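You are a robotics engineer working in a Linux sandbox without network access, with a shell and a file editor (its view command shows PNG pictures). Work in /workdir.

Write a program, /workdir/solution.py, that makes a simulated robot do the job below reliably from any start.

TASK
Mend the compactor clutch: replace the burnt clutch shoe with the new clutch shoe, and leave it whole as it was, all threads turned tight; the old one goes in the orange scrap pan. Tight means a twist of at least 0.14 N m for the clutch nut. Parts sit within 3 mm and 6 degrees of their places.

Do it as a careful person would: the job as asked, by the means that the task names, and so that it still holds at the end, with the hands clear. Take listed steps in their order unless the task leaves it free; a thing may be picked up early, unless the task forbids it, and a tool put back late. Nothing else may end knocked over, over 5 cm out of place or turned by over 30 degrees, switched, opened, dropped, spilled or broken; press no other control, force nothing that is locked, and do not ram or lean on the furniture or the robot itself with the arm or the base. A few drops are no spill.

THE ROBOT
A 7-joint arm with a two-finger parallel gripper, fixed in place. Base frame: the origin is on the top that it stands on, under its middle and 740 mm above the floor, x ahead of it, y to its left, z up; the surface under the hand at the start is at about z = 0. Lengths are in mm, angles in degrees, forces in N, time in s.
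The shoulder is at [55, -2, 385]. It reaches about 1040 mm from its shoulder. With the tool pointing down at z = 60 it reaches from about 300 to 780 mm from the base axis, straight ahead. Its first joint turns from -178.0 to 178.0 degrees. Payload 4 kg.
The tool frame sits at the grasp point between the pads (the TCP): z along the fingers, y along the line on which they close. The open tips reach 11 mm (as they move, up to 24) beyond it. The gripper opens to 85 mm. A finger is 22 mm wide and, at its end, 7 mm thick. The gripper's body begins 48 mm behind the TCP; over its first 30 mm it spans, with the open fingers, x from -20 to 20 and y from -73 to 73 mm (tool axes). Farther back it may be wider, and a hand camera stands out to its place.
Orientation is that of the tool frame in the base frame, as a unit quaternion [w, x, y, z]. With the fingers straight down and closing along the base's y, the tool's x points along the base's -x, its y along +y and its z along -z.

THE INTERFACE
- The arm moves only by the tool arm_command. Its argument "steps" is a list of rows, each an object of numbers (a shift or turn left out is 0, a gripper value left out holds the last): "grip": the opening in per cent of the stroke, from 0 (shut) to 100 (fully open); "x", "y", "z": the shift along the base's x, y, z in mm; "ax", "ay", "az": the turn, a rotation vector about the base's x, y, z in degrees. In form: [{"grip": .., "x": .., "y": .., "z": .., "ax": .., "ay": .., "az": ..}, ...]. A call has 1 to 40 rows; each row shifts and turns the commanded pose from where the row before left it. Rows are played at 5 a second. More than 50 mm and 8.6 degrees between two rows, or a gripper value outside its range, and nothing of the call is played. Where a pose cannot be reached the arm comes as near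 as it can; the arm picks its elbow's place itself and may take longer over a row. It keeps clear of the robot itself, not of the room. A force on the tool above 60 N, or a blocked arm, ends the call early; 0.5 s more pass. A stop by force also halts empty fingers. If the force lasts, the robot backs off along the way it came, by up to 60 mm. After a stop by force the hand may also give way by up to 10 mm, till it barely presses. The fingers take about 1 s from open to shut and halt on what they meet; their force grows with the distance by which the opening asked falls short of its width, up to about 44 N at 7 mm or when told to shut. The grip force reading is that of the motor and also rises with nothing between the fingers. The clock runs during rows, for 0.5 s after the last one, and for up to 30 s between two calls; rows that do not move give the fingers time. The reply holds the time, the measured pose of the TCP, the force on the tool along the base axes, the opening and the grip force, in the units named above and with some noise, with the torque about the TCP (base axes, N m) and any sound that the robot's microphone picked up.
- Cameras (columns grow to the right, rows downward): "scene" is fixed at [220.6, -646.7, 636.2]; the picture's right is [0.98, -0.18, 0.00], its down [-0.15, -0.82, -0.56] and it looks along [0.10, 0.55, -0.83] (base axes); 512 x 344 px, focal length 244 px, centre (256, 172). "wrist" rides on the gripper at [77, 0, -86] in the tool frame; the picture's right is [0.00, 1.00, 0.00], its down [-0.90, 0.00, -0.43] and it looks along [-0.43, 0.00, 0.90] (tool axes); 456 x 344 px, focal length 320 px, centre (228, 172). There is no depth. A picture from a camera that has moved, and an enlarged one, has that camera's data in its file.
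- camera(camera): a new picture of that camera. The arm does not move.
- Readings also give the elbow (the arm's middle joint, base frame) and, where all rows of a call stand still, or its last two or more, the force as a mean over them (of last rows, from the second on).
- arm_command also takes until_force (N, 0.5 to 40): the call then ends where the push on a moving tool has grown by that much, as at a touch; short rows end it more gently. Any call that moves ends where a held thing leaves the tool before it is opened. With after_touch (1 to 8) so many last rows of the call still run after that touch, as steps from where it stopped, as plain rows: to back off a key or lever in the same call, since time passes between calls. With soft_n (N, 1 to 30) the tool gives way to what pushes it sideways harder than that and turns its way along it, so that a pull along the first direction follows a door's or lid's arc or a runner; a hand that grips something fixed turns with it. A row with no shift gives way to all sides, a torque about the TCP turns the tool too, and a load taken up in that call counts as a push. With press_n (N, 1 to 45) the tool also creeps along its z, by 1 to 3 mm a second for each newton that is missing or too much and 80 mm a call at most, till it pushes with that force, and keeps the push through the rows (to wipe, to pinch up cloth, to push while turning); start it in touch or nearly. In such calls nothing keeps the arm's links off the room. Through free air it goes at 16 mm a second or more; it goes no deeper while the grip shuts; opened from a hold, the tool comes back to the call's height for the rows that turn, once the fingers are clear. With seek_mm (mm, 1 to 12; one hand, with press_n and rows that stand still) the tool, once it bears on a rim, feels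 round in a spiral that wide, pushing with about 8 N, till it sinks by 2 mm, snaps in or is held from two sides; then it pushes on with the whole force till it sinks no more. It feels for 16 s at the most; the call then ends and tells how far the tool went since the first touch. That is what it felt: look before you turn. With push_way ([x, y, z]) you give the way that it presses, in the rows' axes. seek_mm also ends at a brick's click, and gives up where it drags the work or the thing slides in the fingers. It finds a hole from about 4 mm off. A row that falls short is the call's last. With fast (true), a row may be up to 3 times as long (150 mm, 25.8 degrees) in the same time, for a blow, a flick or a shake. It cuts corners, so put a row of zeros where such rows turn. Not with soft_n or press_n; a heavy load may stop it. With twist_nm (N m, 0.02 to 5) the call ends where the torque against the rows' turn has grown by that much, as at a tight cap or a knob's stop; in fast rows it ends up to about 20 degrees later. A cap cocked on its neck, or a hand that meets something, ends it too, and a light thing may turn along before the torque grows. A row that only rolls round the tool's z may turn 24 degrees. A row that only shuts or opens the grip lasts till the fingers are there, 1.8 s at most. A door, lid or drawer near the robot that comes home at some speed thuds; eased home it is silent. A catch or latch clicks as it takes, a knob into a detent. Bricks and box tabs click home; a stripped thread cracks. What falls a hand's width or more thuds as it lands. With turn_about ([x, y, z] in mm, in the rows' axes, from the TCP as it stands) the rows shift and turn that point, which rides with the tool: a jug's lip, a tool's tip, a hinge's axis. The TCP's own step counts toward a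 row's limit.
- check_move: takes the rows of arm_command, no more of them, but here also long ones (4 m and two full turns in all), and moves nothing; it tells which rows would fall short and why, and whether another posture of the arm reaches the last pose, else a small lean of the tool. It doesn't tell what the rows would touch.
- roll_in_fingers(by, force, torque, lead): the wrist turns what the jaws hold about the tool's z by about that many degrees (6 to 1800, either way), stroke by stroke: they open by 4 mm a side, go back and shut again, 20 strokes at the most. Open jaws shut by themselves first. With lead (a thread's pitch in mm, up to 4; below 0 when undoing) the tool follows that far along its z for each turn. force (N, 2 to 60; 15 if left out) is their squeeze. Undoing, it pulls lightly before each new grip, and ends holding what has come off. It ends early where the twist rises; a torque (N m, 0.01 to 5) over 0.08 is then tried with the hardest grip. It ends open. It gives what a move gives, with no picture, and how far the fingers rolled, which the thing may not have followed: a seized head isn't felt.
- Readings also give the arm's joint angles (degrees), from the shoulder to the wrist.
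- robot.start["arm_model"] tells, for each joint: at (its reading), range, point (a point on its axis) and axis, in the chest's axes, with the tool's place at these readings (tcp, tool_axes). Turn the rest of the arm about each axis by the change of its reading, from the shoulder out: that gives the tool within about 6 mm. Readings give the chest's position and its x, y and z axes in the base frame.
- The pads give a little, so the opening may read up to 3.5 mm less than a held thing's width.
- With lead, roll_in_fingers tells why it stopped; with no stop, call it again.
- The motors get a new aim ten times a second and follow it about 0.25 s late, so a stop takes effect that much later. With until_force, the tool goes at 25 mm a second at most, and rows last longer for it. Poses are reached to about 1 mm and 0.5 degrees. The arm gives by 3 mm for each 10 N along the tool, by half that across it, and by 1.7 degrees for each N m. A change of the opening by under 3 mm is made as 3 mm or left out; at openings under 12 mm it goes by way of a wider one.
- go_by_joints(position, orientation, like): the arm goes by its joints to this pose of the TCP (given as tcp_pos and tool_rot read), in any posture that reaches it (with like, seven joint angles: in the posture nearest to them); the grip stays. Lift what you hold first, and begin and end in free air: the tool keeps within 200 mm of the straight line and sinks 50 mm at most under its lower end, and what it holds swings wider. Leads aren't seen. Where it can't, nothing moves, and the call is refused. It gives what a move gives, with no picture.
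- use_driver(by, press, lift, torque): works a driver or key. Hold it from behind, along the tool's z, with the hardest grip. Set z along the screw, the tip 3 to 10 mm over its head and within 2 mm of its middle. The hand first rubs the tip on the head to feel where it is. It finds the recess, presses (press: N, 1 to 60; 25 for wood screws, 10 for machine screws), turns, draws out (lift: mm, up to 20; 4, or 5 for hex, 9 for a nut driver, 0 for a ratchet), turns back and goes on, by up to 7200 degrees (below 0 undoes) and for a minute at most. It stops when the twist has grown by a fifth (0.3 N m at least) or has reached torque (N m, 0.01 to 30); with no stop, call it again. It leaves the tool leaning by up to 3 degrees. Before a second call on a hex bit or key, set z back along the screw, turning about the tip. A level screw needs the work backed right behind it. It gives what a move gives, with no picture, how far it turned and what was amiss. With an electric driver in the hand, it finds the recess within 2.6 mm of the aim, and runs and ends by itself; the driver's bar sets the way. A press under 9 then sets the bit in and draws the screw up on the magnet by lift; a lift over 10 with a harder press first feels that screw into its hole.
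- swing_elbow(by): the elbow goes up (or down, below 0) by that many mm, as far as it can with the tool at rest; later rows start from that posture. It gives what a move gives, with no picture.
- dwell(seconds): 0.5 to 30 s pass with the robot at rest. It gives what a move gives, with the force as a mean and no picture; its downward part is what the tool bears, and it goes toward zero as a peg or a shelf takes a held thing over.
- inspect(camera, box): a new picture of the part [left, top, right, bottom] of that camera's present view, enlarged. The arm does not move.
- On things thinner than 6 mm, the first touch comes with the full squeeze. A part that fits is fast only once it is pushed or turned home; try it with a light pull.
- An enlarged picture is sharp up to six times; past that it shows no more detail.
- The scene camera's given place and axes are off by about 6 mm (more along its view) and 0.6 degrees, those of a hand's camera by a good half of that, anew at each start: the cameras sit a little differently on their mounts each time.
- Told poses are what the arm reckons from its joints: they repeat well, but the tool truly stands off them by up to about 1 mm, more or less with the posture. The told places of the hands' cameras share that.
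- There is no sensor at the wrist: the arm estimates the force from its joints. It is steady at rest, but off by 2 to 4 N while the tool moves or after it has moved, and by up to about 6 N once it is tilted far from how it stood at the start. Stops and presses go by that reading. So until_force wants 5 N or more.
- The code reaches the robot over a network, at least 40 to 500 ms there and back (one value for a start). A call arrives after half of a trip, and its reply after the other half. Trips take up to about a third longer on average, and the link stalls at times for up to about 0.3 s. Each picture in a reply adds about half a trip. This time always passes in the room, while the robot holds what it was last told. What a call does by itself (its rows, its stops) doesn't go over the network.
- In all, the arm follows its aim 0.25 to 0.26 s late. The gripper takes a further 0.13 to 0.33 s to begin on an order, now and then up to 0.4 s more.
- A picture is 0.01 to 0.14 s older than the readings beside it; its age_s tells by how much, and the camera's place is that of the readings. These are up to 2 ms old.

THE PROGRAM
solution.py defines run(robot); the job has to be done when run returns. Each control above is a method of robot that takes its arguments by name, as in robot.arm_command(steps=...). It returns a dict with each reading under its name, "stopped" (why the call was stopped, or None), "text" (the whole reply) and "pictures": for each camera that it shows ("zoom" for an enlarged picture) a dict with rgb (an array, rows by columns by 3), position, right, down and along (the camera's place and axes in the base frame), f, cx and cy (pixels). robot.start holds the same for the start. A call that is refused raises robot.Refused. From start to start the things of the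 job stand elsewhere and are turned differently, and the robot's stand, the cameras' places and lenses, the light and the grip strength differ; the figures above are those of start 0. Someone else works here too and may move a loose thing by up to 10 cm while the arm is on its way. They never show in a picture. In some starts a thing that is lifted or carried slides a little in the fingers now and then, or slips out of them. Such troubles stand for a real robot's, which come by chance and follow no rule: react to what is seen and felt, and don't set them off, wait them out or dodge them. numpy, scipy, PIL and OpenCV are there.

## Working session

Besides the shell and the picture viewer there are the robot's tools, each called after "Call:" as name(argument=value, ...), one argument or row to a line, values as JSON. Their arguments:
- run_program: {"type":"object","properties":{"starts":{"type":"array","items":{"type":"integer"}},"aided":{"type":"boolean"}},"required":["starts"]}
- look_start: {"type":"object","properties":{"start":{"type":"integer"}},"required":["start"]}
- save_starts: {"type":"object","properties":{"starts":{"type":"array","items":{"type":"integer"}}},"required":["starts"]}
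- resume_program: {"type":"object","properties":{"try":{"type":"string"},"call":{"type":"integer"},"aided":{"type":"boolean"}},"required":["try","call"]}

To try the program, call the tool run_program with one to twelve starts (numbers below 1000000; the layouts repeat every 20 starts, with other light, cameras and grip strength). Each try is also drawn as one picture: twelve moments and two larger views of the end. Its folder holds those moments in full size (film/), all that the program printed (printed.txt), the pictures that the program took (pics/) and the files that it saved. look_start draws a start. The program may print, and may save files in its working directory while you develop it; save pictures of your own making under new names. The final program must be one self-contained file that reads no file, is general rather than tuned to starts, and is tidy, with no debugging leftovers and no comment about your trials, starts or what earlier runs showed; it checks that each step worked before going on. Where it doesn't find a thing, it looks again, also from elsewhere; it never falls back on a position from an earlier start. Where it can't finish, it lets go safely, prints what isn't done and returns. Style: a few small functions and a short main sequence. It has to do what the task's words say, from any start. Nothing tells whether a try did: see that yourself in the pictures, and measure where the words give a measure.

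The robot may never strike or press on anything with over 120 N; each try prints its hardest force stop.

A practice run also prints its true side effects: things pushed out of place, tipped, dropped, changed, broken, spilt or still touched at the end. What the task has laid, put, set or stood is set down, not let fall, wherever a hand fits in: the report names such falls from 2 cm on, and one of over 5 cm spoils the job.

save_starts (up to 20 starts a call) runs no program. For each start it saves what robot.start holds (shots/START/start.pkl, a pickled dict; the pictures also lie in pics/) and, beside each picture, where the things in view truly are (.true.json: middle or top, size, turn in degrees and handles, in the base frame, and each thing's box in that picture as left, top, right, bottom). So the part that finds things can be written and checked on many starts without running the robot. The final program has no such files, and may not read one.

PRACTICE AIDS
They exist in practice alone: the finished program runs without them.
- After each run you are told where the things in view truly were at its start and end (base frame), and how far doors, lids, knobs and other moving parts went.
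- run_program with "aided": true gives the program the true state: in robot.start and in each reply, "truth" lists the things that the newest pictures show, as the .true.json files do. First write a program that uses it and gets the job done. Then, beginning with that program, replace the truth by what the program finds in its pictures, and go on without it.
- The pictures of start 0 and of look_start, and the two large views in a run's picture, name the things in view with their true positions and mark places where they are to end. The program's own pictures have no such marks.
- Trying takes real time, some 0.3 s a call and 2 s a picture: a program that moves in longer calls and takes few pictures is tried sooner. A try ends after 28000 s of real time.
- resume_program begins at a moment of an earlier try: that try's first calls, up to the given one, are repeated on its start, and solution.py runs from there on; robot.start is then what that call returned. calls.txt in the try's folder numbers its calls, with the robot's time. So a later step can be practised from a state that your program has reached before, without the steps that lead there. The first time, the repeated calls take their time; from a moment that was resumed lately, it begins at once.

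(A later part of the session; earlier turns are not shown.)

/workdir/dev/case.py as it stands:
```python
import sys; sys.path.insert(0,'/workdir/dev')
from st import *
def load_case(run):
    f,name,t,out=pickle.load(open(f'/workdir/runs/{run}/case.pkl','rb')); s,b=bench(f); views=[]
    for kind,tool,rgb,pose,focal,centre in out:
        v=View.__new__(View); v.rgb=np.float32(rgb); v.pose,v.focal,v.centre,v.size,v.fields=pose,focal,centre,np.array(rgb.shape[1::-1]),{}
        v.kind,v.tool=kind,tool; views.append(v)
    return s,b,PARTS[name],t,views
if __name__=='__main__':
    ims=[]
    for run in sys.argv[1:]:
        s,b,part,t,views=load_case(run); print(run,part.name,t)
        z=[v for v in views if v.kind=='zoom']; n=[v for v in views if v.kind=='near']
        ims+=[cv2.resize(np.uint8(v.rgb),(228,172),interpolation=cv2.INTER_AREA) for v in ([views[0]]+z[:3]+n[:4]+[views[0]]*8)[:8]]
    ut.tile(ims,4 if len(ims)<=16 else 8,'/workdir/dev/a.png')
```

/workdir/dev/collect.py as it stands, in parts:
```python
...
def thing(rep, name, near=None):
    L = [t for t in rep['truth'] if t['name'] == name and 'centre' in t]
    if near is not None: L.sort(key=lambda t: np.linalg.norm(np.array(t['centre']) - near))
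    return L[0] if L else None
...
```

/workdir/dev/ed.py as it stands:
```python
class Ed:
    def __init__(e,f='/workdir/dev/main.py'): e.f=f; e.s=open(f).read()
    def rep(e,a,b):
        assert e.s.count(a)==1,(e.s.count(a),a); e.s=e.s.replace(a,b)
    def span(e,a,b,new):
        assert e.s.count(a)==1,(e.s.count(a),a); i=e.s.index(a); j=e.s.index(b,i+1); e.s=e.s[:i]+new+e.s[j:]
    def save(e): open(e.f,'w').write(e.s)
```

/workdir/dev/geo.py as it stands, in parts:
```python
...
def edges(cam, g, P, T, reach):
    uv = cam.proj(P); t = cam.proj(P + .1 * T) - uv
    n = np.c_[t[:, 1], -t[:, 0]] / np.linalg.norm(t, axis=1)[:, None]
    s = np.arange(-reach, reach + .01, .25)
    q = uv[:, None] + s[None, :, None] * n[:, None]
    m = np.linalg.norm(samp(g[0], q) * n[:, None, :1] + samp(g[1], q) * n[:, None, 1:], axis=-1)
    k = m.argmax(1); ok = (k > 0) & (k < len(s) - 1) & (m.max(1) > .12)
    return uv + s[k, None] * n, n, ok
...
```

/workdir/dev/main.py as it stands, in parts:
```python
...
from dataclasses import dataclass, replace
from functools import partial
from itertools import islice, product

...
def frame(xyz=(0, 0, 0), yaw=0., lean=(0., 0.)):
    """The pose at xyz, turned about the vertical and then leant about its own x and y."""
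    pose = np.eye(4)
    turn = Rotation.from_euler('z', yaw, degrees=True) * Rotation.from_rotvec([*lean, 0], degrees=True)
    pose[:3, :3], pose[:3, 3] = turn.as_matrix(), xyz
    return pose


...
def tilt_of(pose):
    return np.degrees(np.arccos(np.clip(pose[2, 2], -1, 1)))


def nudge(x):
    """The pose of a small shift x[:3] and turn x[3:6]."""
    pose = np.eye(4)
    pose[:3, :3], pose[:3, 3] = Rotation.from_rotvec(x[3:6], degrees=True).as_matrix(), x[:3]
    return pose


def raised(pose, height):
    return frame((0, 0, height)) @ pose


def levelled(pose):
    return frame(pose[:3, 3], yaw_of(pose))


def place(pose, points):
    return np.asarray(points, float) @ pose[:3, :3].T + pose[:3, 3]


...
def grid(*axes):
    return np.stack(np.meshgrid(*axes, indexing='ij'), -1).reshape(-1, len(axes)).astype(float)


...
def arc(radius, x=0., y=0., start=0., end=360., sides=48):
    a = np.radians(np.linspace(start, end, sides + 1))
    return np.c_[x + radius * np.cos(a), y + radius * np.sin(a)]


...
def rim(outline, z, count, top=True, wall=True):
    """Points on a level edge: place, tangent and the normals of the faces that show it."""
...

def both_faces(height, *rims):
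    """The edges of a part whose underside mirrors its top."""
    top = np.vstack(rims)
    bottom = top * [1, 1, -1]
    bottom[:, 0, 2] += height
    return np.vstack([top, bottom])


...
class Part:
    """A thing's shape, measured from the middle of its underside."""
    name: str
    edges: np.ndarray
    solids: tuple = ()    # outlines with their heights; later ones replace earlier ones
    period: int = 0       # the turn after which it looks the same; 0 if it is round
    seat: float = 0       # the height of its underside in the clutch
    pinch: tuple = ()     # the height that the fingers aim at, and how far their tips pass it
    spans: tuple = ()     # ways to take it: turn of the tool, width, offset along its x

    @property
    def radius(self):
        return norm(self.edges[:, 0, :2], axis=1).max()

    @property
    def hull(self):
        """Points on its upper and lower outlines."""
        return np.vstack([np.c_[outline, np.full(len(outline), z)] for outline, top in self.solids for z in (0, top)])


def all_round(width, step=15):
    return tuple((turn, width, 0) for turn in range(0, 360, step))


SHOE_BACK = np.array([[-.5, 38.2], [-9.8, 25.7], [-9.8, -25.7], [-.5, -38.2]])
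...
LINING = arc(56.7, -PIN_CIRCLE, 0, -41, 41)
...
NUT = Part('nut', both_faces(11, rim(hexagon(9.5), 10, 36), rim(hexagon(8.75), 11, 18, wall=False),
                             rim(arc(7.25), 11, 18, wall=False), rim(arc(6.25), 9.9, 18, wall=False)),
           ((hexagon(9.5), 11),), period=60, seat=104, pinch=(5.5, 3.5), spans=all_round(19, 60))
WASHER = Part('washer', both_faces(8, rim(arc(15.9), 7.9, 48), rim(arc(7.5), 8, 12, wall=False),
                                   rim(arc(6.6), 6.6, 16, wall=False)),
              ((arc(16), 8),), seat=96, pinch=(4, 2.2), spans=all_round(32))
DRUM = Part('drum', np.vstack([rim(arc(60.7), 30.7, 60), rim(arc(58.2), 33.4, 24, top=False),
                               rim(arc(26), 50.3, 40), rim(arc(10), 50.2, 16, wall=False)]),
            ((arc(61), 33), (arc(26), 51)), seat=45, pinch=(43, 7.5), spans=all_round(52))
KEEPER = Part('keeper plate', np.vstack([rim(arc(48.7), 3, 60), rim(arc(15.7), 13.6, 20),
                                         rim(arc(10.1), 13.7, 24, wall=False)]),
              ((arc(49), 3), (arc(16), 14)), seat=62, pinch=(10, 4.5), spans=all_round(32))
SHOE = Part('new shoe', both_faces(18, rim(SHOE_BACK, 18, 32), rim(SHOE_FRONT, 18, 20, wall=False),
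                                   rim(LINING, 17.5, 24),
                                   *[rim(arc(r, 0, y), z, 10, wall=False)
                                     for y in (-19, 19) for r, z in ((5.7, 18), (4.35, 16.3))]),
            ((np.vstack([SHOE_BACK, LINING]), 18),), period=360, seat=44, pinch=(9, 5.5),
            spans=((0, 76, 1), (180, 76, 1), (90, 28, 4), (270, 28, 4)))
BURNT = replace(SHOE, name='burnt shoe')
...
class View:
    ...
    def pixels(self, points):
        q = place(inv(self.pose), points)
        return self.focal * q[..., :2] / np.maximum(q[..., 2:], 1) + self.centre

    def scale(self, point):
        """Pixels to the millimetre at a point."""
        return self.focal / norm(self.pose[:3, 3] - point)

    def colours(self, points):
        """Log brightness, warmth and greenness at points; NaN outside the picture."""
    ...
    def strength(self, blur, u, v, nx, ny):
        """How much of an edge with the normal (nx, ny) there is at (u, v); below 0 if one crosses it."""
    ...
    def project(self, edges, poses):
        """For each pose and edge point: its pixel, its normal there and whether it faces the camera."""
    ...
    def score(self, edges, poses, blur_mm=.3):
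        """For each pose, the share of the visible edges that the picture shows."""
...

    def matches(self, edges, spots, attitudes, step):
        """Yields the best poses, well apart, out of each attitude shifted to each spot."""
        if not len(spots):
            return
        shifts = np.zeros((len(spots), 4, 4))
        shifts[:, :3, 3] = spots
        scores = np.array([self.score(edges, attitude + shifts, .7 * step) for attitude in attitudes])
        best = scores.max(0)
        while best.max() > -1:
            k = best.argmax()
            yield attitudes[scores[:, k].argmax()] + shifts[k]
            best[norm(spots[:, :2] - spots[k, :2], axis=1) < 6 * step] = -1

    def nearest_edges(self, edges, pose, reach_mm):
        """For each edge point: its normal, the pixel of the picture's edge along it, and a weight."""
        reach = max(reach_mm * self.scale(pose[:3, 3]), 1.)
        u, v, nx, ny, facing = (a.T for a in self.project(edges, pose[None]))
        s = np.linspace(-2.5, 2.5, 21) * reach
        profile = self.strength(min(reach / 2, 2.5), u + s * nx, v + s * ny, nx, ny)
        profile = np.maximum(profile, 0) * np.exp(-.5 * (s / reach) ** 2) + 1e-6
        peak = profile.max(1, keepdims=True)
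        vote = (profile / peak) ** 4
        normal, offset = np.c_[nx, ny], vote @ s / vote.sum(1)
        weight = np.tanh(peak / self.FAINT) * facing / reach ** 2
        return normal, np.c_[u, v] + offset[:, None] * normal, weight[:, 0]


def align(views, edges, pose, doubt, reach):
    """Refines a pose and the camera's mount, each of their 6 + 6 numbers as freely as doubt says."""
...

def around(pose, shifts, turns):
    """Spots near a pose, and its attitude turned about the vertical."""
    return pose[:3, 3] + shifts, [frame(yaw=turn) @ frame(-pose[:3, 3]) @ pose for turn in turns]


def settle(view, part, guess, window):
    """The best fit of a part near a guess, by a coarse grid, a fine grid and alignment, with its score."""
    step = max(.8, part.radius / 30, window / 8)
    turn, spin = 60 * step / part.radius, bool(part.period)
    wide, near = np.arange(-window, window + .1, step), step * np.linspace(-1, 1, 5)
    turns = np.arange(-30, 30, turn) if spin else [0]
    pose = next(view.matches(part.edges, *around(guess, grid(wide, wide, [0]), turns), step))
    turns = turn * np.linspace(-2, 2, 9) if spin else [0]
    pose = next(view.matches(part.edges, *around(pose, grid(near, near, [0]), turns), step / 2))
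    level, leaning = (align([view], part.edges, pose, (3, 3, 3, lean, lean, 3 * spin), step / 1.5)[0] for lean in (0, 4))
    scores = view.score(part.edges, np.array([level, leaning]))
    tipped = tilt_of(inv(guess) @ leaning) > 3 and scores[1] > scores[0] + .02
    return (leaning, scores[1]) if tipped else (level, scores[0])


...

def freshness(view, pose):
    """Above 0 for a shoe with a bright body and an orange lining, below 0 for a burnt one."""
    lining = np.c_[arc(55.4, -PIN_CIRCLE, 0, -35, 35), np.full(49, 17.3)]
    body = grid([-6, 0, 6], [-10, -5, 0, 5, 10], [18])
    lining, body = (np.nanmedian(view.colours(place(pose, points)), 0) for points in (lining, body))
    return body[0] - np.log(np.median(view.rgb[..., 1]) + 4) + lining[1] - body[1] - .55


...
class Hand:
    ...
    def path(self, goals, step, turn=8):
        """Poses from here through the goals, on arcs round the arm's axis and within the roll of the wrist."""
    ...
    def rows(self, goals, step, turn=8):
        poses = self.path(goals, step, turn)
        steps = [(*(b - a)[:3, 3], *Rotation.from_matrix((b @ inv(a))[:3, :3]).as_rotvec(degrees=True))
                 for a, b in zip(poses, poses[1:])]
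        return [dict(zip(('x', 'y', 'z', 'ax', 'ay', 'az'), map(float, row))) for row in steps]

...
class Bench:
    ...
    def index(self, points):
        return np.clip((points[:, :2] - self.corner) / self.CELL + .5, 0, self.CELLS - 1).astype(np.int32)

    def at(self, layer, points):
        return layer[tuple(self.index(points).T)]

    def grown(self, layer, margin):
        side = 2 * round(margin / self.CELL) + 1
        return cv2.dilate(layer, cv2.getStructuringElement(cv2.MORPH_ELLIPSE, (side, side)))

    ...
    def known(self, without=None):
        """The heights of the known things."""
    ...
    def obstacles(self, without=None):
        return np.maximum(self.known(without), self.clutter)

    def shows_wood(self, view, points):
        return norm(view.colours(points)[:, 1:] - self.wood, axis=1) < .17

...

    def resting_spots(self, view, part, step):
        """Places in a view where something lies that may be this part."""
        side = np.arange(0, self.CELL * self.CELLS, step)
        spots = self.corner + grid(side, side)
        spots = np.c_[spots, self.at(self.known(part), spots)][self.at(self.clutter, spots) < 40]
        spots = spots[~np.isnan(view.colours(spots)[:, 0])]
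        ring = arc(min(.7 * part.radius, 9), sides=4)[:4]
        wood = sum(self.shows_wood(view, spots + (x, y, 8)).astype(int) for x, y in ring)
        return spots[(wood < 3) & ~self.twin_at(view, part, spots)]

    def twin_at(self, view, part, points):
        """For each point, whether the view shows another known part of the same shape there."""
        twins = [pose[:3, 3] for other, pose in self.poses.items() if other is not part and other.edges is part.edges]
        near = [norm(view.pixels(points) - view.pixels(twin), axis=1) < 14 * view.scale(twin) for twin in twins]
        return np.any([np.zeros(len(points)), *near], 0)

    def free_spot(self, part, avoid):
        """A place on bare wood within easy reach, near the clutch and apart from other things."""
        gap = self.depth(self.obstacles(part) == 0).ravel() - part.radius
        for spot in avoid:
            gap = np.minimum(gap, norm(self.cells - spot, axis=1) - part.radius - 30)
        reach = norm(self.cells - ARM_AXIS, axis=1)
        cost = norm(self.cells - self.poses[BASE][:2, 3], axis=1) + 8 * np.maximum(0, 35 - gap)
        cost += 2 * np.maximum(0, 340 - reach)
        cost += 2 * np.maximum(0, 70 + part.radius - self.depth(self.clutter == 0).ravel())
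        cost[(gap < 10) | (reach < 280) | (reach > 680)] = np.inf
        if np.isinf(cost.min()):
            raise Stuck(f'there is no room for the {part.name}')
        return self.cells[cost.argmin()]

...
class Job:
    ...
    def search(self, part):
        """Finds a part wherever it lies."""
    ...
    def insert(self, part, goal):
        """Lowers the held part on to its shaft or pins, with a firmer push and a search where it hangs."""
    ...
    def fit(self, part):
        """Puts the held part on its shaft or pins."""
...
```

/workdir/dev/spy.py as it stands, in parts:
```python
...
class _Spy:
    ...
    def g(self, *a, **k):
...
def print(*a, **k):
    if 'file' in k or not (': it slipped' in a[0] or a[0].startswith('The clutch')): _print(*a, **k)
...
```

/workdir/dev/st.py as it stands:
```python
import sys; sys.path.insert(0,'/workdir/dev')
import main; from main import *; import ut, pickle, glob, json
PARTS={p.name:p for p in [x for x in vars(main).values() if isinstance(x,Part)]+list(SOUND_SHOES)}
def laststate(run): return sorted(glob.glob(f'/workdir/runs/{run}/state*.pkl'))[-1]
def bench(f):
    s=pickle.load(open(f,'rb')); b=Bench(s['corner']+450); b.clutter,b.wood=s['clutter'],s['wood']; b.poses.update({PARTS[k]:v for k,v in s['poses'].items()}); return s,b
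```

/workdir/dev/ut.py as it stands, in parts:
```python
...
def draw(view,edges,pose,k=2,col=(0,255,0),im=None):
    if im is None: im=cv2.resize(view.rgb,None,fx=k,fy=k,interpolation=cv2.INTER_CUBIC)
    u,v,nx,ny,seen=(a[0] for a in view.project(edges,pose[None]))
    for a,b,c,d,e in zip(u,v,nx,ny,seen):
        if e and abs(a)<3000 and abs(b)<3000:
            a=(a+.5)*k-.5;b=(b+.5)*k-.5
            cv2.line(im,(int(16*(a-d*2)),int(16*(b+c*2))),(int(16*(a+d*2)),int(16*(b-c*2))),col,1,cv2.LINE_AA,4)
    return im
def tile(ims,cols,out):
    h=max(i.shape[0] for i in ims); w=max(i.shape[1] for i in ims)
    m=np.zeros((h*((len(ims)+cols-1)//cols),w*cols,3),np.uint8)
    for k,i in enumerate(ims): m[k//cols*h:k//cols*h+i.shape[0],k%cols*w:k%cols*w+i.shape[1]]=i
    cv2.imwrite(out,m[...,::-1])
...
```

View /workdir/dev/a.png

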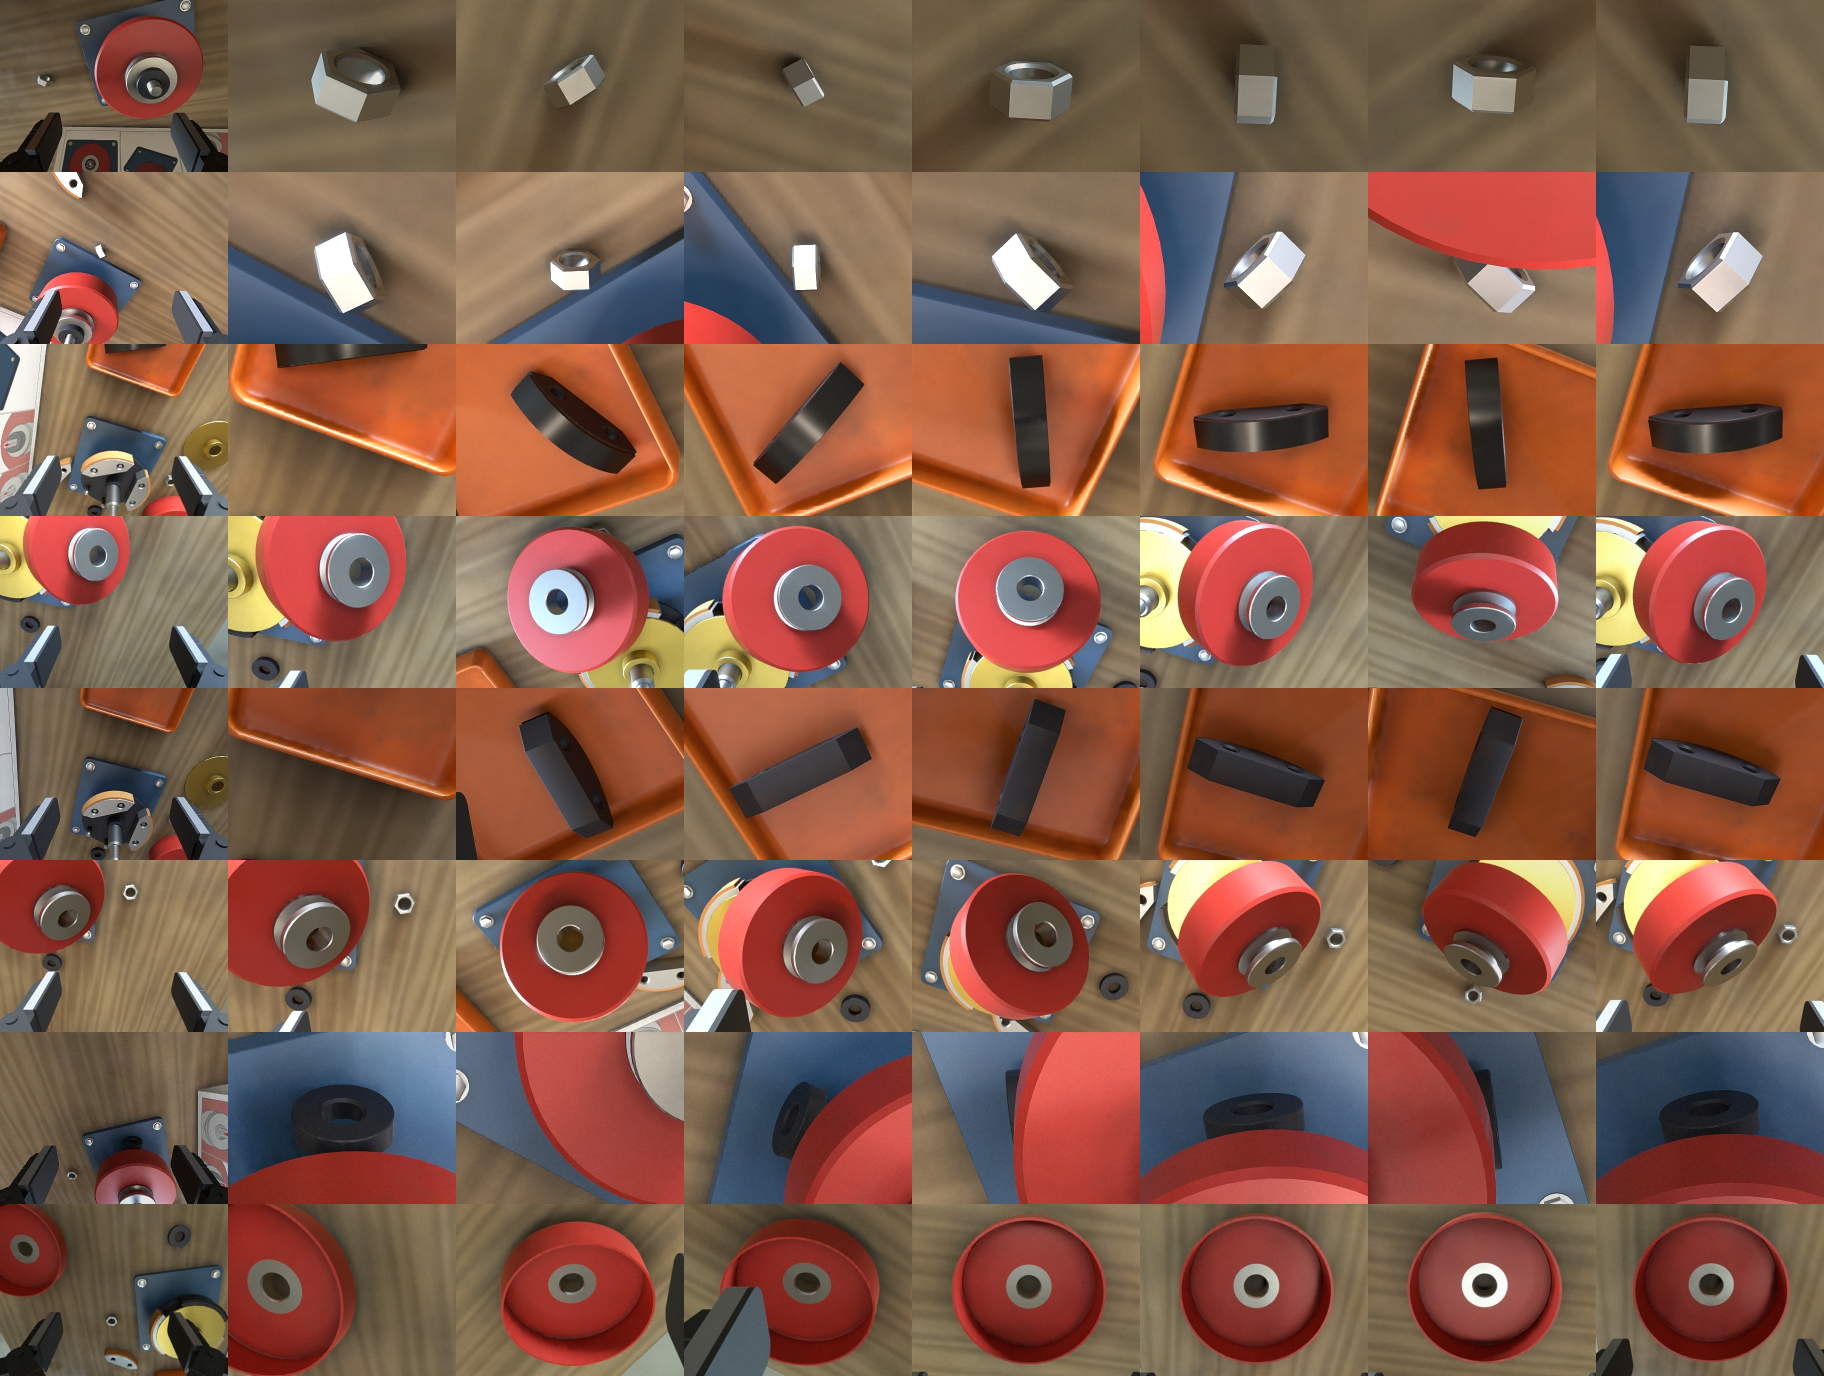

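```bash
cd /workdir && cp dev/main.py dev/main_v1.py && cat > /tmp/e.py <<'EOF'
import sys; sys.path.insert(0,'/workdir/dev')
from ed import Ed
e=Ed()
e.rep("from functools import partial\n","from functools import cached_property, partial\n")
e.span("def nudge(x):","def raised",'''def nudge(x):
    """The pose of a small shift x[:3] and turn x[3:6]; one for each row if x has rows."""
    pose = np.tile(np.eye(4), (*x.shape[:-1], 1, 1))
    pose[..., :3, :3], pose[..., :3, 3] = Rotation.from_rotvec(x[..., 3:6], degrees=True).as_matrix(), x[..., :3]
    return pose


def shifted(pose, shifts):
    poses = np.tile(pose, (len(shifts), 1, 1))
    poses[:, :3, 3] += shifts
    return poses


''')
e.rep('''def both_faces(height, *rims):
    """The edges of a part whose underside mirrors its top."""
    top = np.vstack(rims)
''','''def posts(outline, *heights):
    """Points on the upright edges at the inner corners of an outline."""
    out = np.cross(np.c_[np.diff(outline, axis=0), np.zeros(len(outline) - 1)], (0, 0, 1))
    return np.array([[(*corner, z), (0, 0, 1), *out[k:k + 2]] for k, corner in enumerate(outline[1:-1]) for z in heights])


def both_faces(height, *rims):
    """The edges of a part whose underside mirrors its top."""
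    top = np.vstack(rims)
''')
e.span("    @property\n    def radius","def all_round",'''    @cached_property
    def radius(self):
        return norm(self.edges[:, 0, :2], axis=1).max()

    @cached_property
    def hull(self):
        """Points on its upper and lower outlines."""
        return np.vstack([np.c_[outline, np.full(len(outline), z)] for outline, top in self.solids for z in (0, top)])

    @cached_property
    def middle(self):
        return (self.hull.min(0) + self.hull.max(0)) / 2

    def attitudes(self, step, tipped):
        """Poses with its middle at the origin: level, or leaning and on edge."""
        ways = [frame()]
        if tipped:
            spins = np.linspace(0, self.period, self.period // 130 + 3)[:-1] if self.period else [0]
            ways = [frame(lean=(0, tilt)) @ frame(yaw=spin) for tilt in (20, 40, 65, 90) for spin in spins]
        turns = np.arange(0, 360 if tipped else self.period or 1, 90 * step / self.radius)
        return [frame(yaw=turn) @ way @ frame(-self.middle) for turn in turns for way in ways]


''')
e.rep("rim(arc(7.25), 11, 18, wall=False), rim(arc(6.25), 9.9, 18, wall=False)),",
      "rim(arc(7.25), 11, 18, wall=False), rim(arc(6.25), 9.9, 18, wall=False),\n                             posts(arc(10.97, end=420, sides=7), 6.5, 8.5)),")
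e.rep("rim(LINING, 17.5, 24),\n","rim(LINING, 17.5, 24), posts(np.vstack([(5, 33), SHOE_BACK, (5, -33)]), 11, 15),\n")
e.span("    def matches(self","    def nearest_edges",'''    def matches(self, edges, batches, step):
        """Yields the best poses, well apart, out of batches of poses that are step apart."""
        fits, taken = [], []
        for poses in filter(len, batches):
            scores = self.score(edges, poses, .7 * step)
            best = np.argsort(scores)[-60:]
            fits += zip(scores[best], poses[best])
        for _, pose in sorted(fits, key=lambda fit: -fit[0]):
            if all(norm((pose - other)[:2, 3]) > 6 * step for other in taken):
                taken.append(pose)
                yield pose

''')
e.span("def around(pose","def settle",'''def around(pose, shifts, turns):
    """Batches of poses near a pose, one for each turn about the vertical."""
    return [shifted(frame(pose[:3, 3], turn) @ frame(-pose[:3, 3]) @ pose, shifts) for turn in turns]


''')
e.rep("part.edges, *around(guess,","part.edges, around(guess,")
e.rep("part.edges, *around(pose,","part.edges, around(pose,")
e.rep("def freshness(view, pose):",'''def anneal(views, part, pose, step):
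    """Improves a pose in all six numbers by random trials that close in on it; gives its score too."""
    random, middle = np.random.default_rng(0), frame(part.middle)
    spread = np.diag([1.5 * step] * 3 + [12.] * 3) ** 2
    for blur in np.geomspace(.7 * step, .4, 12):
        trials = random.multivariate_normal(np.zeros(6), spread, 400)
        poses = pose @ middle @ nudge(trials) @ inv(middle)
        best = trials[np.argsort(sum(view.score(part.edges, poses, blur) for view in views))[-30:]]
        pose, spread = pose @ middle @ nudge(best.mean(0)) @ inv(middle), .3 * spread + .7 * best.T @ best / len(best)
    pose, _ = align(views, part.edges, pose, (1, 1, 1, 2, 2, 2), .5)
    return pose, np.mean([view.score(part.edges, pose[None])[0] for view in views])


def tumble(views, part, guess):
    """The pose of a part that lies near a guess in any attitude, and how well the pictures show it."""
    step = part.step
    spots = place(guess, part.middle) + step * grid(*[np.arange(-2, 3)] * 2, (-1, 0, 1))
    batches = np.array([shifted(attitude, spots) for attitude in part.attitudes(step, True)])
    scores = sum(view.score(part.edges[::2], np.vstack(batches), .7 * step) for view in views).reshape(len(batches), -1)
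    starts = [batches[k, scores[k].argmax()] for k in np.argsort(scores.max(1))[-6:]]
    return max((anneal(views, part, start, step) for start in (guess, *starts)), key=lambda fit: fit[1])


def freshness(view, pose):''')
e.rep("    def attitudes(self",'''    @cached_property
    def step(self):
        """How far apart its poses are tried in a search."""
        return float(np.clip(self.radius / 10, 2, 8))

    def attitudes(self''')
e.span("    def resting_spots","    def twin_at",'''    def resting_spots(self, view, part):
        """Places in a view where something lies that may be this part."""
        side = np.arange(0, self.CELL * self.CELLS, part.step)
        spots = self.corner + grid(side, side)
        spots = np.c_[spots, self.at(self.known(part), spots)][self.at(self.clutter, spots) < 40]
        spots = spots[~np.isnan(view.colours(spots)[:, 0])]
        ring = np.vstack([arc(min(.7 * part.radius, 9), sides=6)[:6], arc(3, sides=3)[:3]])
        wood = sum(self.shows_wood(view, spots + (x, y, 8)).astype(int) for x, y in ring)
        return spots[(wood < 7) & ~self.twin_at(view, part, spots)]

    def laid(self, part, spots, tipped):
        """For each attitude of a part, its poses when it is let down with its middle over these spots."""
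        heights = self.known(part)
        for attitude in part.attitudes(part.step, tipped):
            hull = place(attitude, part.hull[::len(part.hull) // 13])
            rest = spots[:, 2] + part.middle[2]
            if tipped:
                rest = np.max([self.at(heights, spots + point) - point[2] for point in hull], 0)
            yield shifted(attitude, np.c_[spots[:, :2], rest])

''')
e.save()
EOF
python /tmp/e.py && cat > dev/t8.py <<'EOF'
import sys; sys.path.insert(0,'/workdir/dev')
from case import *; import time
CASES=sys.argv[1:] or '020_start0 021_start11 022_start10 023_start8 024_start4 025_start10 026_start6'.split()
ims=[]
for run in CASES:
    s,b,part,t,views=load_case(run); c=np.array(t['centre']); print(run,part.name,c,t['tilt'])
    W=[v for v in views if v.kind=='wide']; Z=[v for v in views if v.kind=='zoom']; N=[v for v in views if v.kind=='near']
    found=[]
    for k,v in enumerate(W[:6]):
        uv=v.pixels(c); inside=((uv>0)&(uv<v.size)).all()
        t0=time.time(); spots=b.resting_spots(v,part)
        G=list(islice(v.matches(part.edges[::2],b.laid(part,spots,True),part.step),3))
        print('  wide',k,'in' if inside else 'out',len(spots),'%.1fs'%(time.time()-t0),' | '.join('%s t%.0f %.2f'%((place(g,part.middle)-c).round(),tilt_of(g),v.score(part.edges[::2],g[None],.7*part.step)[0]) for g in G),end='')
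        G=[g for g in G if norm((place(g,part.middle)-c)[:2])<4*part.step]
        z=[q for q in Z if norm(q.tool-v.tool)<1e-6]
        if G and z:
            t0=time.time(); p,sc=tumble(z,part,G[0]); print('  ZOOM %s t%.0f %.2f %.1fs'%((place(p,part.middle)-c).round(1),tilt_of(p),sc,time.time()-t0),end=''); found.append(p)
        print()
    for p in found[:3]:
        t0=time.time(); p,sc=tumble(N[:3],part,p); print('    JOINT %s t%.0f %.2f %.1fs'%((place(p,part.middle)-c).round(1),tilt_of(p),sc,time.time()-t0))
    if found: ims+=[ut.draw(v,part.edges,p,1,im=np.uint8(v.rgb)) for v in N[:4]]
ut.tile([cv2.resize(i,None,fx=.7,fy=.7,interpolation=cv2.INTER_AREA) for i in ims],4,'/workdir/dev/a.png')
EOF
timeout 570 python dev/t8.py 020_start0 021_start11 023_start8 025_start10
```

```text
020_start0 nut [ 108. -380.   10.] 90
  wide 0 in 15170 7.9s [-120.  -22.    1.] t90 0.89 | [-112.  -22.   -0.] t90 0.90 | [-136.  -20.    1.] t90 0.86
  wide 1 in 31147 15.9s [412.  32.   1.] t90 0.86 | [ 60. -60.  76.] t65 0.81 | [412.  34.   1.] t90 0.81
  wide 2 in 34517 17.4s [346. -76.   1.] t90 0.85 | [360. -70.  -0.] t90 0.82 | [  -6. -224.   -0.] t90 0.83
  wide 3 in 34163 17.7s [-86. -92.   2.] t65 0.84 | [ 76. 176.  -0.] t90 0.81 | [ 72. 188.  -0.] t90 0.79
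  wide 4 in 22752 12.1s [-178.  -90.   -0.] t90 0.85 | [ 222. -338.    1.] t90 0.84 | [ 226. -354.    1.] t90 0.83
  wide 5 in 27722 13.8s [ 122. -554.    1.] t65 0.85 | [ 100. -450.   -0.] t90 0.84 | [ 152. -442.   -0.] t90 0.82
021_start11 nut [510. 107.  10.] 90
  wide 0 in 14294 7.9s [ 53. 167.   1.] t90 0.90 | [ 51. 149.  17.] t90 0.89 | [37. 99. 78.] t90 0.88
  wide 1 in 31459 16.4s [ 33. 193.   0.] t40 0.83 | [ 65. -69.  19.] t65 0.84 | [  3. 111.  84.] t40 0.81
  wide 2 in 21947 10.7s [-71. 127.   8.] t90 0.85 | [53. 51. 76.] t65 0.83 | [-29. 101.  92.] t40 0.82
  wide 3 in 17518 7.6s [-281.  -21.   -0.] t90 0.85 | [ 89. -51.  16.] t65 0.85 | [-75. 135.  18.] t65 0.83
  wide 4 in 31811 13.0s [247.  81.   4.] t90 0.82 | [243.  81.   4.] t90 0.81 | [-35.  83.  97.] t65 0.78
  wide 5 in 24894 10.4s [305. 149.  30.] t90 0.82 | [ 3. 65. 99.] t90 0.84 | [231. 233.   2.] t65 0.81
023_start8 drum [474. 157.  57.] 37
  wide 0 in 1522 0.9s [-26.  -2.   7.] t90 0.87 | [-153.   89.    4.] t90 0.70 | [-147. -178.    4.] t90 0.67
  wide 1 in 4262 1.6s [-7. -8. 10.] t40 0.97 | [-123.  198.    4.] t90 0.94 | [144. 120.   6.] t40 0.90  ZOOM [ 0.3  0.6 -1.1] t36 0.95 0.4s
  wide 2 in 2806 1.2s [ 5. -2. 10.] t40 1.00 | [-244. -148.    4.] t90 0.96 | [-38. 211.   4.] t90 0.90  ZOOM [-1.1  1.4 -2.1] t36 0.91 0.5s
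  wide 3 in 1992 0.9s [  65. -257.    4.] t90 0.96 | [-1.  4. 12.] t90 0.84 | [ 102. -251.    4.] t90 0.85  ZOOM [-1.  -0.4 -1.2] t36 0.96 0.6s
  wide 4 in 3965 1.6s [-19.   4.  24.] t90 0.85 | [150. 101.   8.] t90 0.81 | [  17. -269.    4.] t90 0.80  ZOOM [-0.  -0.2 -0.9] t36 0.93 0.9s
  wide 5 in 3075 1.2s [-1. -2. 10.] t40 0.98 | [242. 192.   4.] t90 0.96 | [278. 180.   4.] t90 0.94  ZOOM [-0.8  0.8 -1.2] t36 0.92 0.5s
    JOINT [-0.7  0.4 -0.2] t36 0.94 1.4s
    JOINT [-0.7  0.4 -0.2] t37 0.94 0.6s
    JOINT [-0.7  0.4 -0.2] t37 0.94 0.5s
025_start10 drum [486. 157.  75.] 47
  wide 0 in 1547 0.9s [-140.   33.  -14.] t90 0.76 | [-49. -10.   6.] t90 0.70 | [-140. -198.  -14.] t90 0.61
  wide 1 in 3721 1.6s [ -6. -10.  12.] t40 0.97 | [243. -89. -14.] t90 0.90 | [-103.  178.  -14.] t90 0.88  ZOOM [-0.2  0.3 -1.1] t46 0.98 0.5s
  wide 2 in 2106 1.1s [-249. -162.  -14.] t90 0.98 | [-55. 166. -14.] t90 0.92 | [-18. 178. -14.] t90 0.88
  wide 3 in 1746 0.9s [  54. -283.  -14.] t90 0.97 | [  97. -320.  -14.] t90 0.88 | [-273.  -89.  -14.] t90 0.76
  wide 4 in 3957 1.8s [ -12. -301.  -14.] t90 0.83 | [182.  26. -10.] t90 0.79 | [ -55. -313.  -14.] t90 0.76
  wide 5 in 2606 1.2s [-0. -4. 20.] t40 0.99 | [303. 184. -14.] t90 0.95 | [303. 118. -14.] t90 0.96  ZOOM [-0.3  0.4 -1.4] t47 0.92 0.6s
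    JOINT [-0.9 -0.3 -0.4] t47 0.83 1.7s
    JOINT [-1.  -0.3 -0.4] t47 0.83 0.7s
```

```bash
cd /workdir && cat > /tmp/e.py <<'EOF'
import sys; sys.path.insert(0,'/workdir/dev')
from ed import Ed
e=Ed()
e.span("    def score(self","    def matches",'''    def score(self, edges, poses, blur_mm=.3, evenly=False):
        """For each pose, the share of the visible edges that the picture shows; evenly, in its worst direction."""
        blur = blur_mm * self.scale(poses[:, :3, 3].mean(0))
        scores = []
        for some in np.array_split(poses, len(poses) // 500 + 1):
            u, v, nx, ny, facing = self.project(edges, some)
            shown = np.tanh(self.strength(blur, u, v, nx, ny) / self.FAINT)
            weights = [facing * n * n for n in (nx, ny, nx + ny, nx - ny)] if evenly else [facing]
            scores.append(np.min([(shown * weight).sum(1) / (weight.sum(1) + evenly) for weight in weights], 0))
        return np.concatenate(scores)

''')
e.rep("scores = self.score(edges, poses, .7 * step)","scores = self.score(edges, poses, .7 * step, True)")
e.save()
EOF
python /tmp/e.py && sed -i 's/g\[None\],.7\*part.step)/g[None],.7*part.step,True)/; s/W\[:6\]/W[:5]/' dev/t8.py && timeout 570 python dev/t8.py 020_start0 021_start11 023_start8 025_start10
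```

```text
020_start0 nut [ 108. -380.   10.] 90
  wide 0 in 15170 9.1s [-0. -0. -0.] t90 0.64 | [  66. -228.    1.] t65 0.62 | [-162.  -34.   -2.] t20 0.46  ZOOM [-0.2 -0.7 -0.7] t90 0.83 1.1s
  wide 1 in 31147 18.3s [ 92. -18.  14.] t20 0.69 | [ 14. -98.  14.] t20 0.69 | [ 102. -100.  115.] t65 0.69
  wide 2 in 34517 20.0s [  20. -104.    7.] t20 0.76 | [246. -56.  20.] t65 0.69 | [ 114. -200.    8.] t20 0.68
  wide 3 in 34163 20.0s [ 204. -118.   14.] t20 0.76 | [ 116. -114.  118.] t65 0.67 | [ 120. -198.    7.] t20 0.67
  wide 4 in 22752 13.2s [294. -30.  20.] t65 0.79 | [ 24. -94.  15.] t20 0.73 | [104. -18.   6.] t20 0.74
    JOINT [ 1.2 -1.7  0. ] t89 0.61 2.6s
021_start11 nut [510. 107.  10.] 90
  wide 0 in 14294 7.8s [-23. 215.   0.] t40 0.69 | [-71.  13.  15.] t20 0.72 | [ 43. 219.   1.] t40 0.56
  wide 1 in 31459 16.6s [ 63. -69.  20.] t65 0.77 | [-81.  19.   8.] t20 0.76 | [-79. 131.  16.] t40 0.68
  wide 2 in 21947 11.7s [-67.  15.  15.] t20 0.77 | [61. 21.  7.] t20 0.70 | [ 75. -67.  17.] t20 0.72
  wide 3 in 17518 9.6s [59. 25.  6.] t20 0.77 | [ 75. -59.  20.] t65 0.70 | [ -5.  81. 118.] t65 0.72
  wide 4 in 31811 17.8s [ 65. -61.  17.] t20 0.73 | [-85.  27.  15.] t20 0.77 | [ 99. -81.  20.] t65 0.67
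023_start8 drum [474. 157.  57.] 37
  wide 0 in 1522 1.1s [-1. -2.  2.] t40 0.72 | [-135. -208.    4.] t90 0.56 | [-177.   53.   12.] t90 0.51  ZOOM [-0.4  0.3 -1. ] t36 0.79 0.5s
  wide 1 in 4262 2.4s [-7. -8. 10.] t40 0.93 | [-123.  198.    4.] t90 0.80 | [-129.  156.   12.] t90 0.71  ZOOM [ 0.3  0.6 -1.1] t36 0.95 0.5s
  wide 2 in 2806 1.6s [ 5. -2. 10.] t40 0.96 | [-238. -148.    4.] t90 0.77 | [-287. -129.    4.] t90 0.69  ZOOM [-1.1  1.4 -2.1] t36 0.91 0.6s
  wide 3 in 1992 1.3s [  65. -245.    4.] t90 0.82 | [-1.  4. 11.] t40 0.82 | [ 102. -245.    4.] t90 0.69  ZOOM [-1.  -0.5 -1.3] t36 0.96 0.7s
  wide 4 in 3965 2.3s [-7.  4. 11.] t40 0.79 | [199.  16.   4.] t90 0.67 | [175. 101.  10.] t90 0.62  ZOOM [ 0.1 -0.2 -1.1] t36 0.92 0.8s
    JOINT [-0.7  0.4 -0.2] t37 0.94 1.6s
    JOINT [-0.7  0.4 -0.2] t36 0.94 0.6s
    JOINT [-0.7  0.4 -0.2] t37 0.94 0.6s
025_start10 drum [486. 157.  75.] 47
  wide 0 in 1547 1.1s [-140.   33.  -14.] t90 0.60 | [-128. -235.  -14.] t90 0.60 | [-61. -16. -14.] t90 0.55
  wide 1 in 3721 1.9s [ -6. -10.  12.] t40 0.93 | [-24. -10.  38.] t90 0.84 | [-109.  166.  -14.] t90 0.72  ZOOM [-0.2  0.3 -1.1] t46 0.98 0.5s
  wide 2 in 2106 1.3s [-55. 166. -14.] t90 0.77 | [  6. -10.  15.] t20 0.81 | [-286. -204.  -14.] t90 0.77  ZOOM [-1.2  0.3 -0.7] t47 0.87 0.7s
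  wide 3 in 1746 1.2s [  48. -289.  -14.] t90 0.75 | [  97. -320.  -14.] t90 0.78 | [  60. -301.  -14.] t90 0.55
  wide 4 in 3957 2.2s [-12.   8.  22.] t40 0.77 | [-37.   2.  50.] t90 0.64 | [ -12. -295.  -14.] t90 0.64  ZOOM [-0.2 -0.6 -0.8] t47 0.92 1.0s
    JOINT [-0.9 -0.3 -0.4] t47 0.83 1.6s
    JOINT [-0.9 -0.3 -0.4] t47 0.82 0.6s
    JOINT [-1.  -0.3 -0.4] t47 0.83 0.7s
```

```bash
cd /workdir && cat > /tmp/e.py <<'EOF'
import sys; sys.path.insert(0,'/workdir/dev')
from ed import Ed
e=Ed()
e.span("    def resting_spots","    def laid",'''    def resting_spots(self, view, part):
        """Places in a view, on the bench or on a broad thing, that show neither wood nor a small known thing."""
        side = np.arange(0, self.CELL * self.CELLS, part.step)
        spots = self.corner + grid(side, side)
        ground = self.grown(-self.grown(-self.known(part), 18), 18)
        spots = np.c_[spots, self.at(ground, spots)]
        spots = spots[~np.isnan(view.colours(spots)[:, 0])]
        ring = np.vstack([arc(min(.7 * part.radius, 9), sides=6)[:6], arc(3, sides=3)[:3]])
        spots = spots[sum(self.shows_wood(view, spots + (x, y, 8)).astype(int) for x, y in ring) < 7]
        heights, rays = self.grown(self.obstacles(part), 2), view.pose[:3, 3] - spots
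        sight_line = [spots + (0, 0, part.middle[2]) + rays * z / rays[:, 2:] for z in range(0, 150, 4)]
        return spots[np.all([self.at(heights, points) < points[:, 2] for points in sight_line], 0)]

    def twin_at(self, view, part, points):
        """For each point, whether the view shows another known part of the same shape there."""
        twins = [pose[:3, 3] for other, pose in self.poses.items() if other is not part and other.edges is part.edges]
        near = [norm(view.pixels(points) - view.pixels(twin), axis=1) < 14 * view.scale(twin) for twin in twins]
        return np.any([np.zeros(len(points)), *near], 0)

''')
s=e.s; i=s.index("    def twin_at",s.index("    def laid")); j=s.index("    def free_spot"); e.s=s[:i]+s[j:]
e.rep("for tilt in (20, 40, 65, 90) for spin in spins]","for tilt in self.tilts for spin in spins]")
e.rep("    spans: tuple = ()     # ways to take it: turn of the tool, width, offset along its x\n","    spans: tuple = ()     # ways to take it: turn of the tool, width, offset along its x\n    tilts: tuple = ()     # how it may lean after a fall\n")
e.rep("spans=all_round(19, 60))","spans=all_round(19, 60), tilts=(30, 60, 90))")
e.rep("pinch=(4, 2.2), spans=all_round(32))","pinch=(4, 2.2), spans=all_round(32), tilts=(20, 45, 70, 90))")
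e.rep("spans=all_round(52))","spans=all_round(52), tilts=(15, 30, 45))")
e.rep("pinch=(10, 4.5), spans=all_round(32))","pinch=(10, 4.5), spans=all_round(32), tilts=(15, 30, 45))")
e.rep("(270, 28, 4)))","(270, 28, 4)), tilts=(20, 45, 90))")
e.save()
EOF
python /tmp/e.py && timeout 570 python dev/t8.py 020_start0 021_start11 022_start10 024_start4 025_start10
```

```text
020_start0 nut [ 108. -380.   10.] 90
  wide 0 in 8784 3.9s [-0. -0. -0.] t90 0.64 | [-166.  -36.   -0.] t30 0.52 | [-54. -38.   2.] t60 0.55  ZOOM [-0.2 -0.7 -0.7] t90 0.83 0.9s
  wide 1 in 18659 7.9s [  84. -296.    2.] t60 0.65 | [ 90. -18.  16.] t30 0.66 | [  90. -300.   -0.] t90 0.62
  wide 2 in 23127 10.2s [  20. -112.   16.] t30 0.67 | [ 110. -202.   16.] t30 0.66 | [-30. 104.  -0.] t90 0.54
  wide 3 in 23185 11.1s [-0.  2. -0.] t30 0.60 | [ 80. 126.  -0.] t90 0.60 | [114. -24.  16.] t30 0.53  ZOOM [-2.2  1.8 -5.1] t90 0.74 0.5s
  wide 4 in 13738 6.5s [ 196. -106.   16.] t30 0.65 | [ 28. -92.  16.] t30 0.63 | [ 48. -78.  66.] t60 0.62
    JOINT [ 1.2 -1.7  0. ] t89 0.61 3.0s
    JOINT [ 1.2 -1.7  0. ] t91 0.61 1.0s
021_start11 nut [510. 107.  10.] 90
  wide 0 in 8507 4.2s [19. 41. 79.] t60 0.73 | [-71.  17.  14.] t30 0.63 | [ 39. 103.  79.] t90 0.58
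  wide 1 in 18579 8.5s [ 1. -3. -0.] t30 0.73 | [-119.  203.    1.] t90 0.64 | [49. 15. 14.] t30 0.64  ZOOM [12.2  0.6  1.7] t65 0.71 0.6s
  wide 2 in 12172 5.9s [ 25. 123.  80.] t60 0.67 | [-67.  19.  14.] t30 0.65 | [ 1.  1. -0.] t90 0.62  ZOOM [-0.6  1.1 -5.6] t95 0.95 0.6s
  wide 3 in 9951 5.0s [  83. -233.    2.] t60 0.59 | [63. 33. 16.] t30 0.60 | [-289.  -21.    1.] t60 0.48
  wide 4 in 19876 9.3s [ -21. -249.    2.] t60 0.59 | [199.  63.   4.] t90 0.57 | [-3.  1. -0.] t90 0.49  ZOOM [-3.3  1.2  4.6] t93 0.82 0.7s
    JOINT [-1.6 -2.   0.5] t103 0.52 3.3s
    JOINT [-1.5 -1.9  0.7] t77 0.49 1.1s
    JOINT [-1.6 -2.   0.5] t77 0.52 0.9s
022_start10 burnt shoe [697. 226.  18.] 90
  wide 0 out 3814 9.3s [-224.   80.   20.] t90 0.89 | [-148. -153.   23.] t90 0.86 | [-163. -180.  -10.] t90 0.85
  wide 1 in 3855 8.1s [143.  34.   5.] t90 0.88 | [ 93. -42.  22.] t45 0.82 | [ 93. 172. -13.] t90 0.73
  wide 2 in 6102 12.5s [-278. -153.   20.] t90 0.93 | [-297. -153.   53.] t90 0.92 | [-3. -0. -9.] t90 0.91  ZOOM [ 0.3 -1.4 12.7] t88 0.94 0.9s
  wide 3 in 7787 15.4s [-339.  -50.  -13.] t90 0.92 | [-369.  -69.   20.] t90 0.90 | [ 1. -4. -9.] t90 0.90  ZOOM [  7.3 -22.3 -11.7] t84 0.92 0.8s
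  wide 4 in 6164 12.3s [ -29. -279.   20.] t90 0.90 | [ -52. -249.  -10.] t90 0.88 | [ -33. -283.   20.] t90 0.79
    JOINT [-1.3 -0.4  0.5] t90 0.90 2.7s
    JOINT [-1.4 -0.4  0.2] t90 0.90 2.2s
024_start4 burnt shoe [414. 602.  18.] 90
  wide 0 out 3875 9.2s [ -13. -241.   20.] t90 0.92 | [-227. -115.   20.] t90 0.90 | [-254. -131.  -13.] t90 0.89
  wide 1 in 4030 8.2s [90. 76.  2.] t90 0.89 | [102. 114.  20.] t90 0.84 | [-185.  110.  -13.] t90 0.70
  wide 2 in 6332 12.3s [-154. -364.   20.] t90 0.87 | [ 2. -1.  7.] t90 0.87 | [-139. -341.   43.] t90 0.85  ZOOM [ 0.2 -1.5  5. ] t86 0.93 0.9s
  wide 3 in 7730 14.6s [-242. -276.  -13.] t90 0.92 | [-254. -306.   20.] t90 0.91 | [ 193. -184.   20.] t90 0.89
  wide 4 in 6429 12.1s [ 136. -272.   20.] t90 0.90 | [ 102. -260.  -10.] t90 0.89 | [  75. -253.    1.] t90 0.80
    JOINT [ 0.1 -0.4  1. ] t90 0.81 2.3s
025_start10 drum [486. 157.  75.] 47
  wide 0 in 1461 0.7s [ 6. -4. 19.] t45 0.58 | [-12. -10.  19.] t45 0.34 | [ 18. -28.  40.] t30 0.31  ZOOM [-1.2 -0.  -0.6] t47 0.71 0.6s
  wide 1 in 3232 1.3s [ -6. -10.  14.] t30 0.92 | [85. 99. -8.] t45 0.73 | [36. 20. 51.] t45 0.75  ZOOM [-0.2  0.3 -1.1] t46 0.98 0.5s
  wide 2 in 1823 0.8s [  6. -10.  14.] t30 0.84 | [-12. -16.  19.] t45 0.72 | [ -0. -34.  30.] t15 0.60  ZOOM [-1.2  0.4 -0.7] t47 0.87 0.5s
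  wide 3 in 1546 0.7s [ 6. 14. 20.] t30 0.61 | [30. 39. 43.] t30 0.28 | [ 6. -4. 43.] t30 0.35  ZOOM [ 2.3 10.8  4.7] t31 0.32 0.5s
  wide 4 in 3518 1.4s [-18.   2.  29.] t30 0.77 | [-49.   2.  61.] t15 0.64 | [-18. -16.  40.] t30 0.45  ZOOM [-0.2 -0.6 -0.8] t47 0.93 0.6s
    JOINT [-0.9 -0.3 -0.4] t47 0.83 1.5s
    JOINT [-0.9 -0.3 -0.4] t47 0.82 0.7s
    JOINT [-1.  -0.3 -0.4] t47 0.82 0.6s
```

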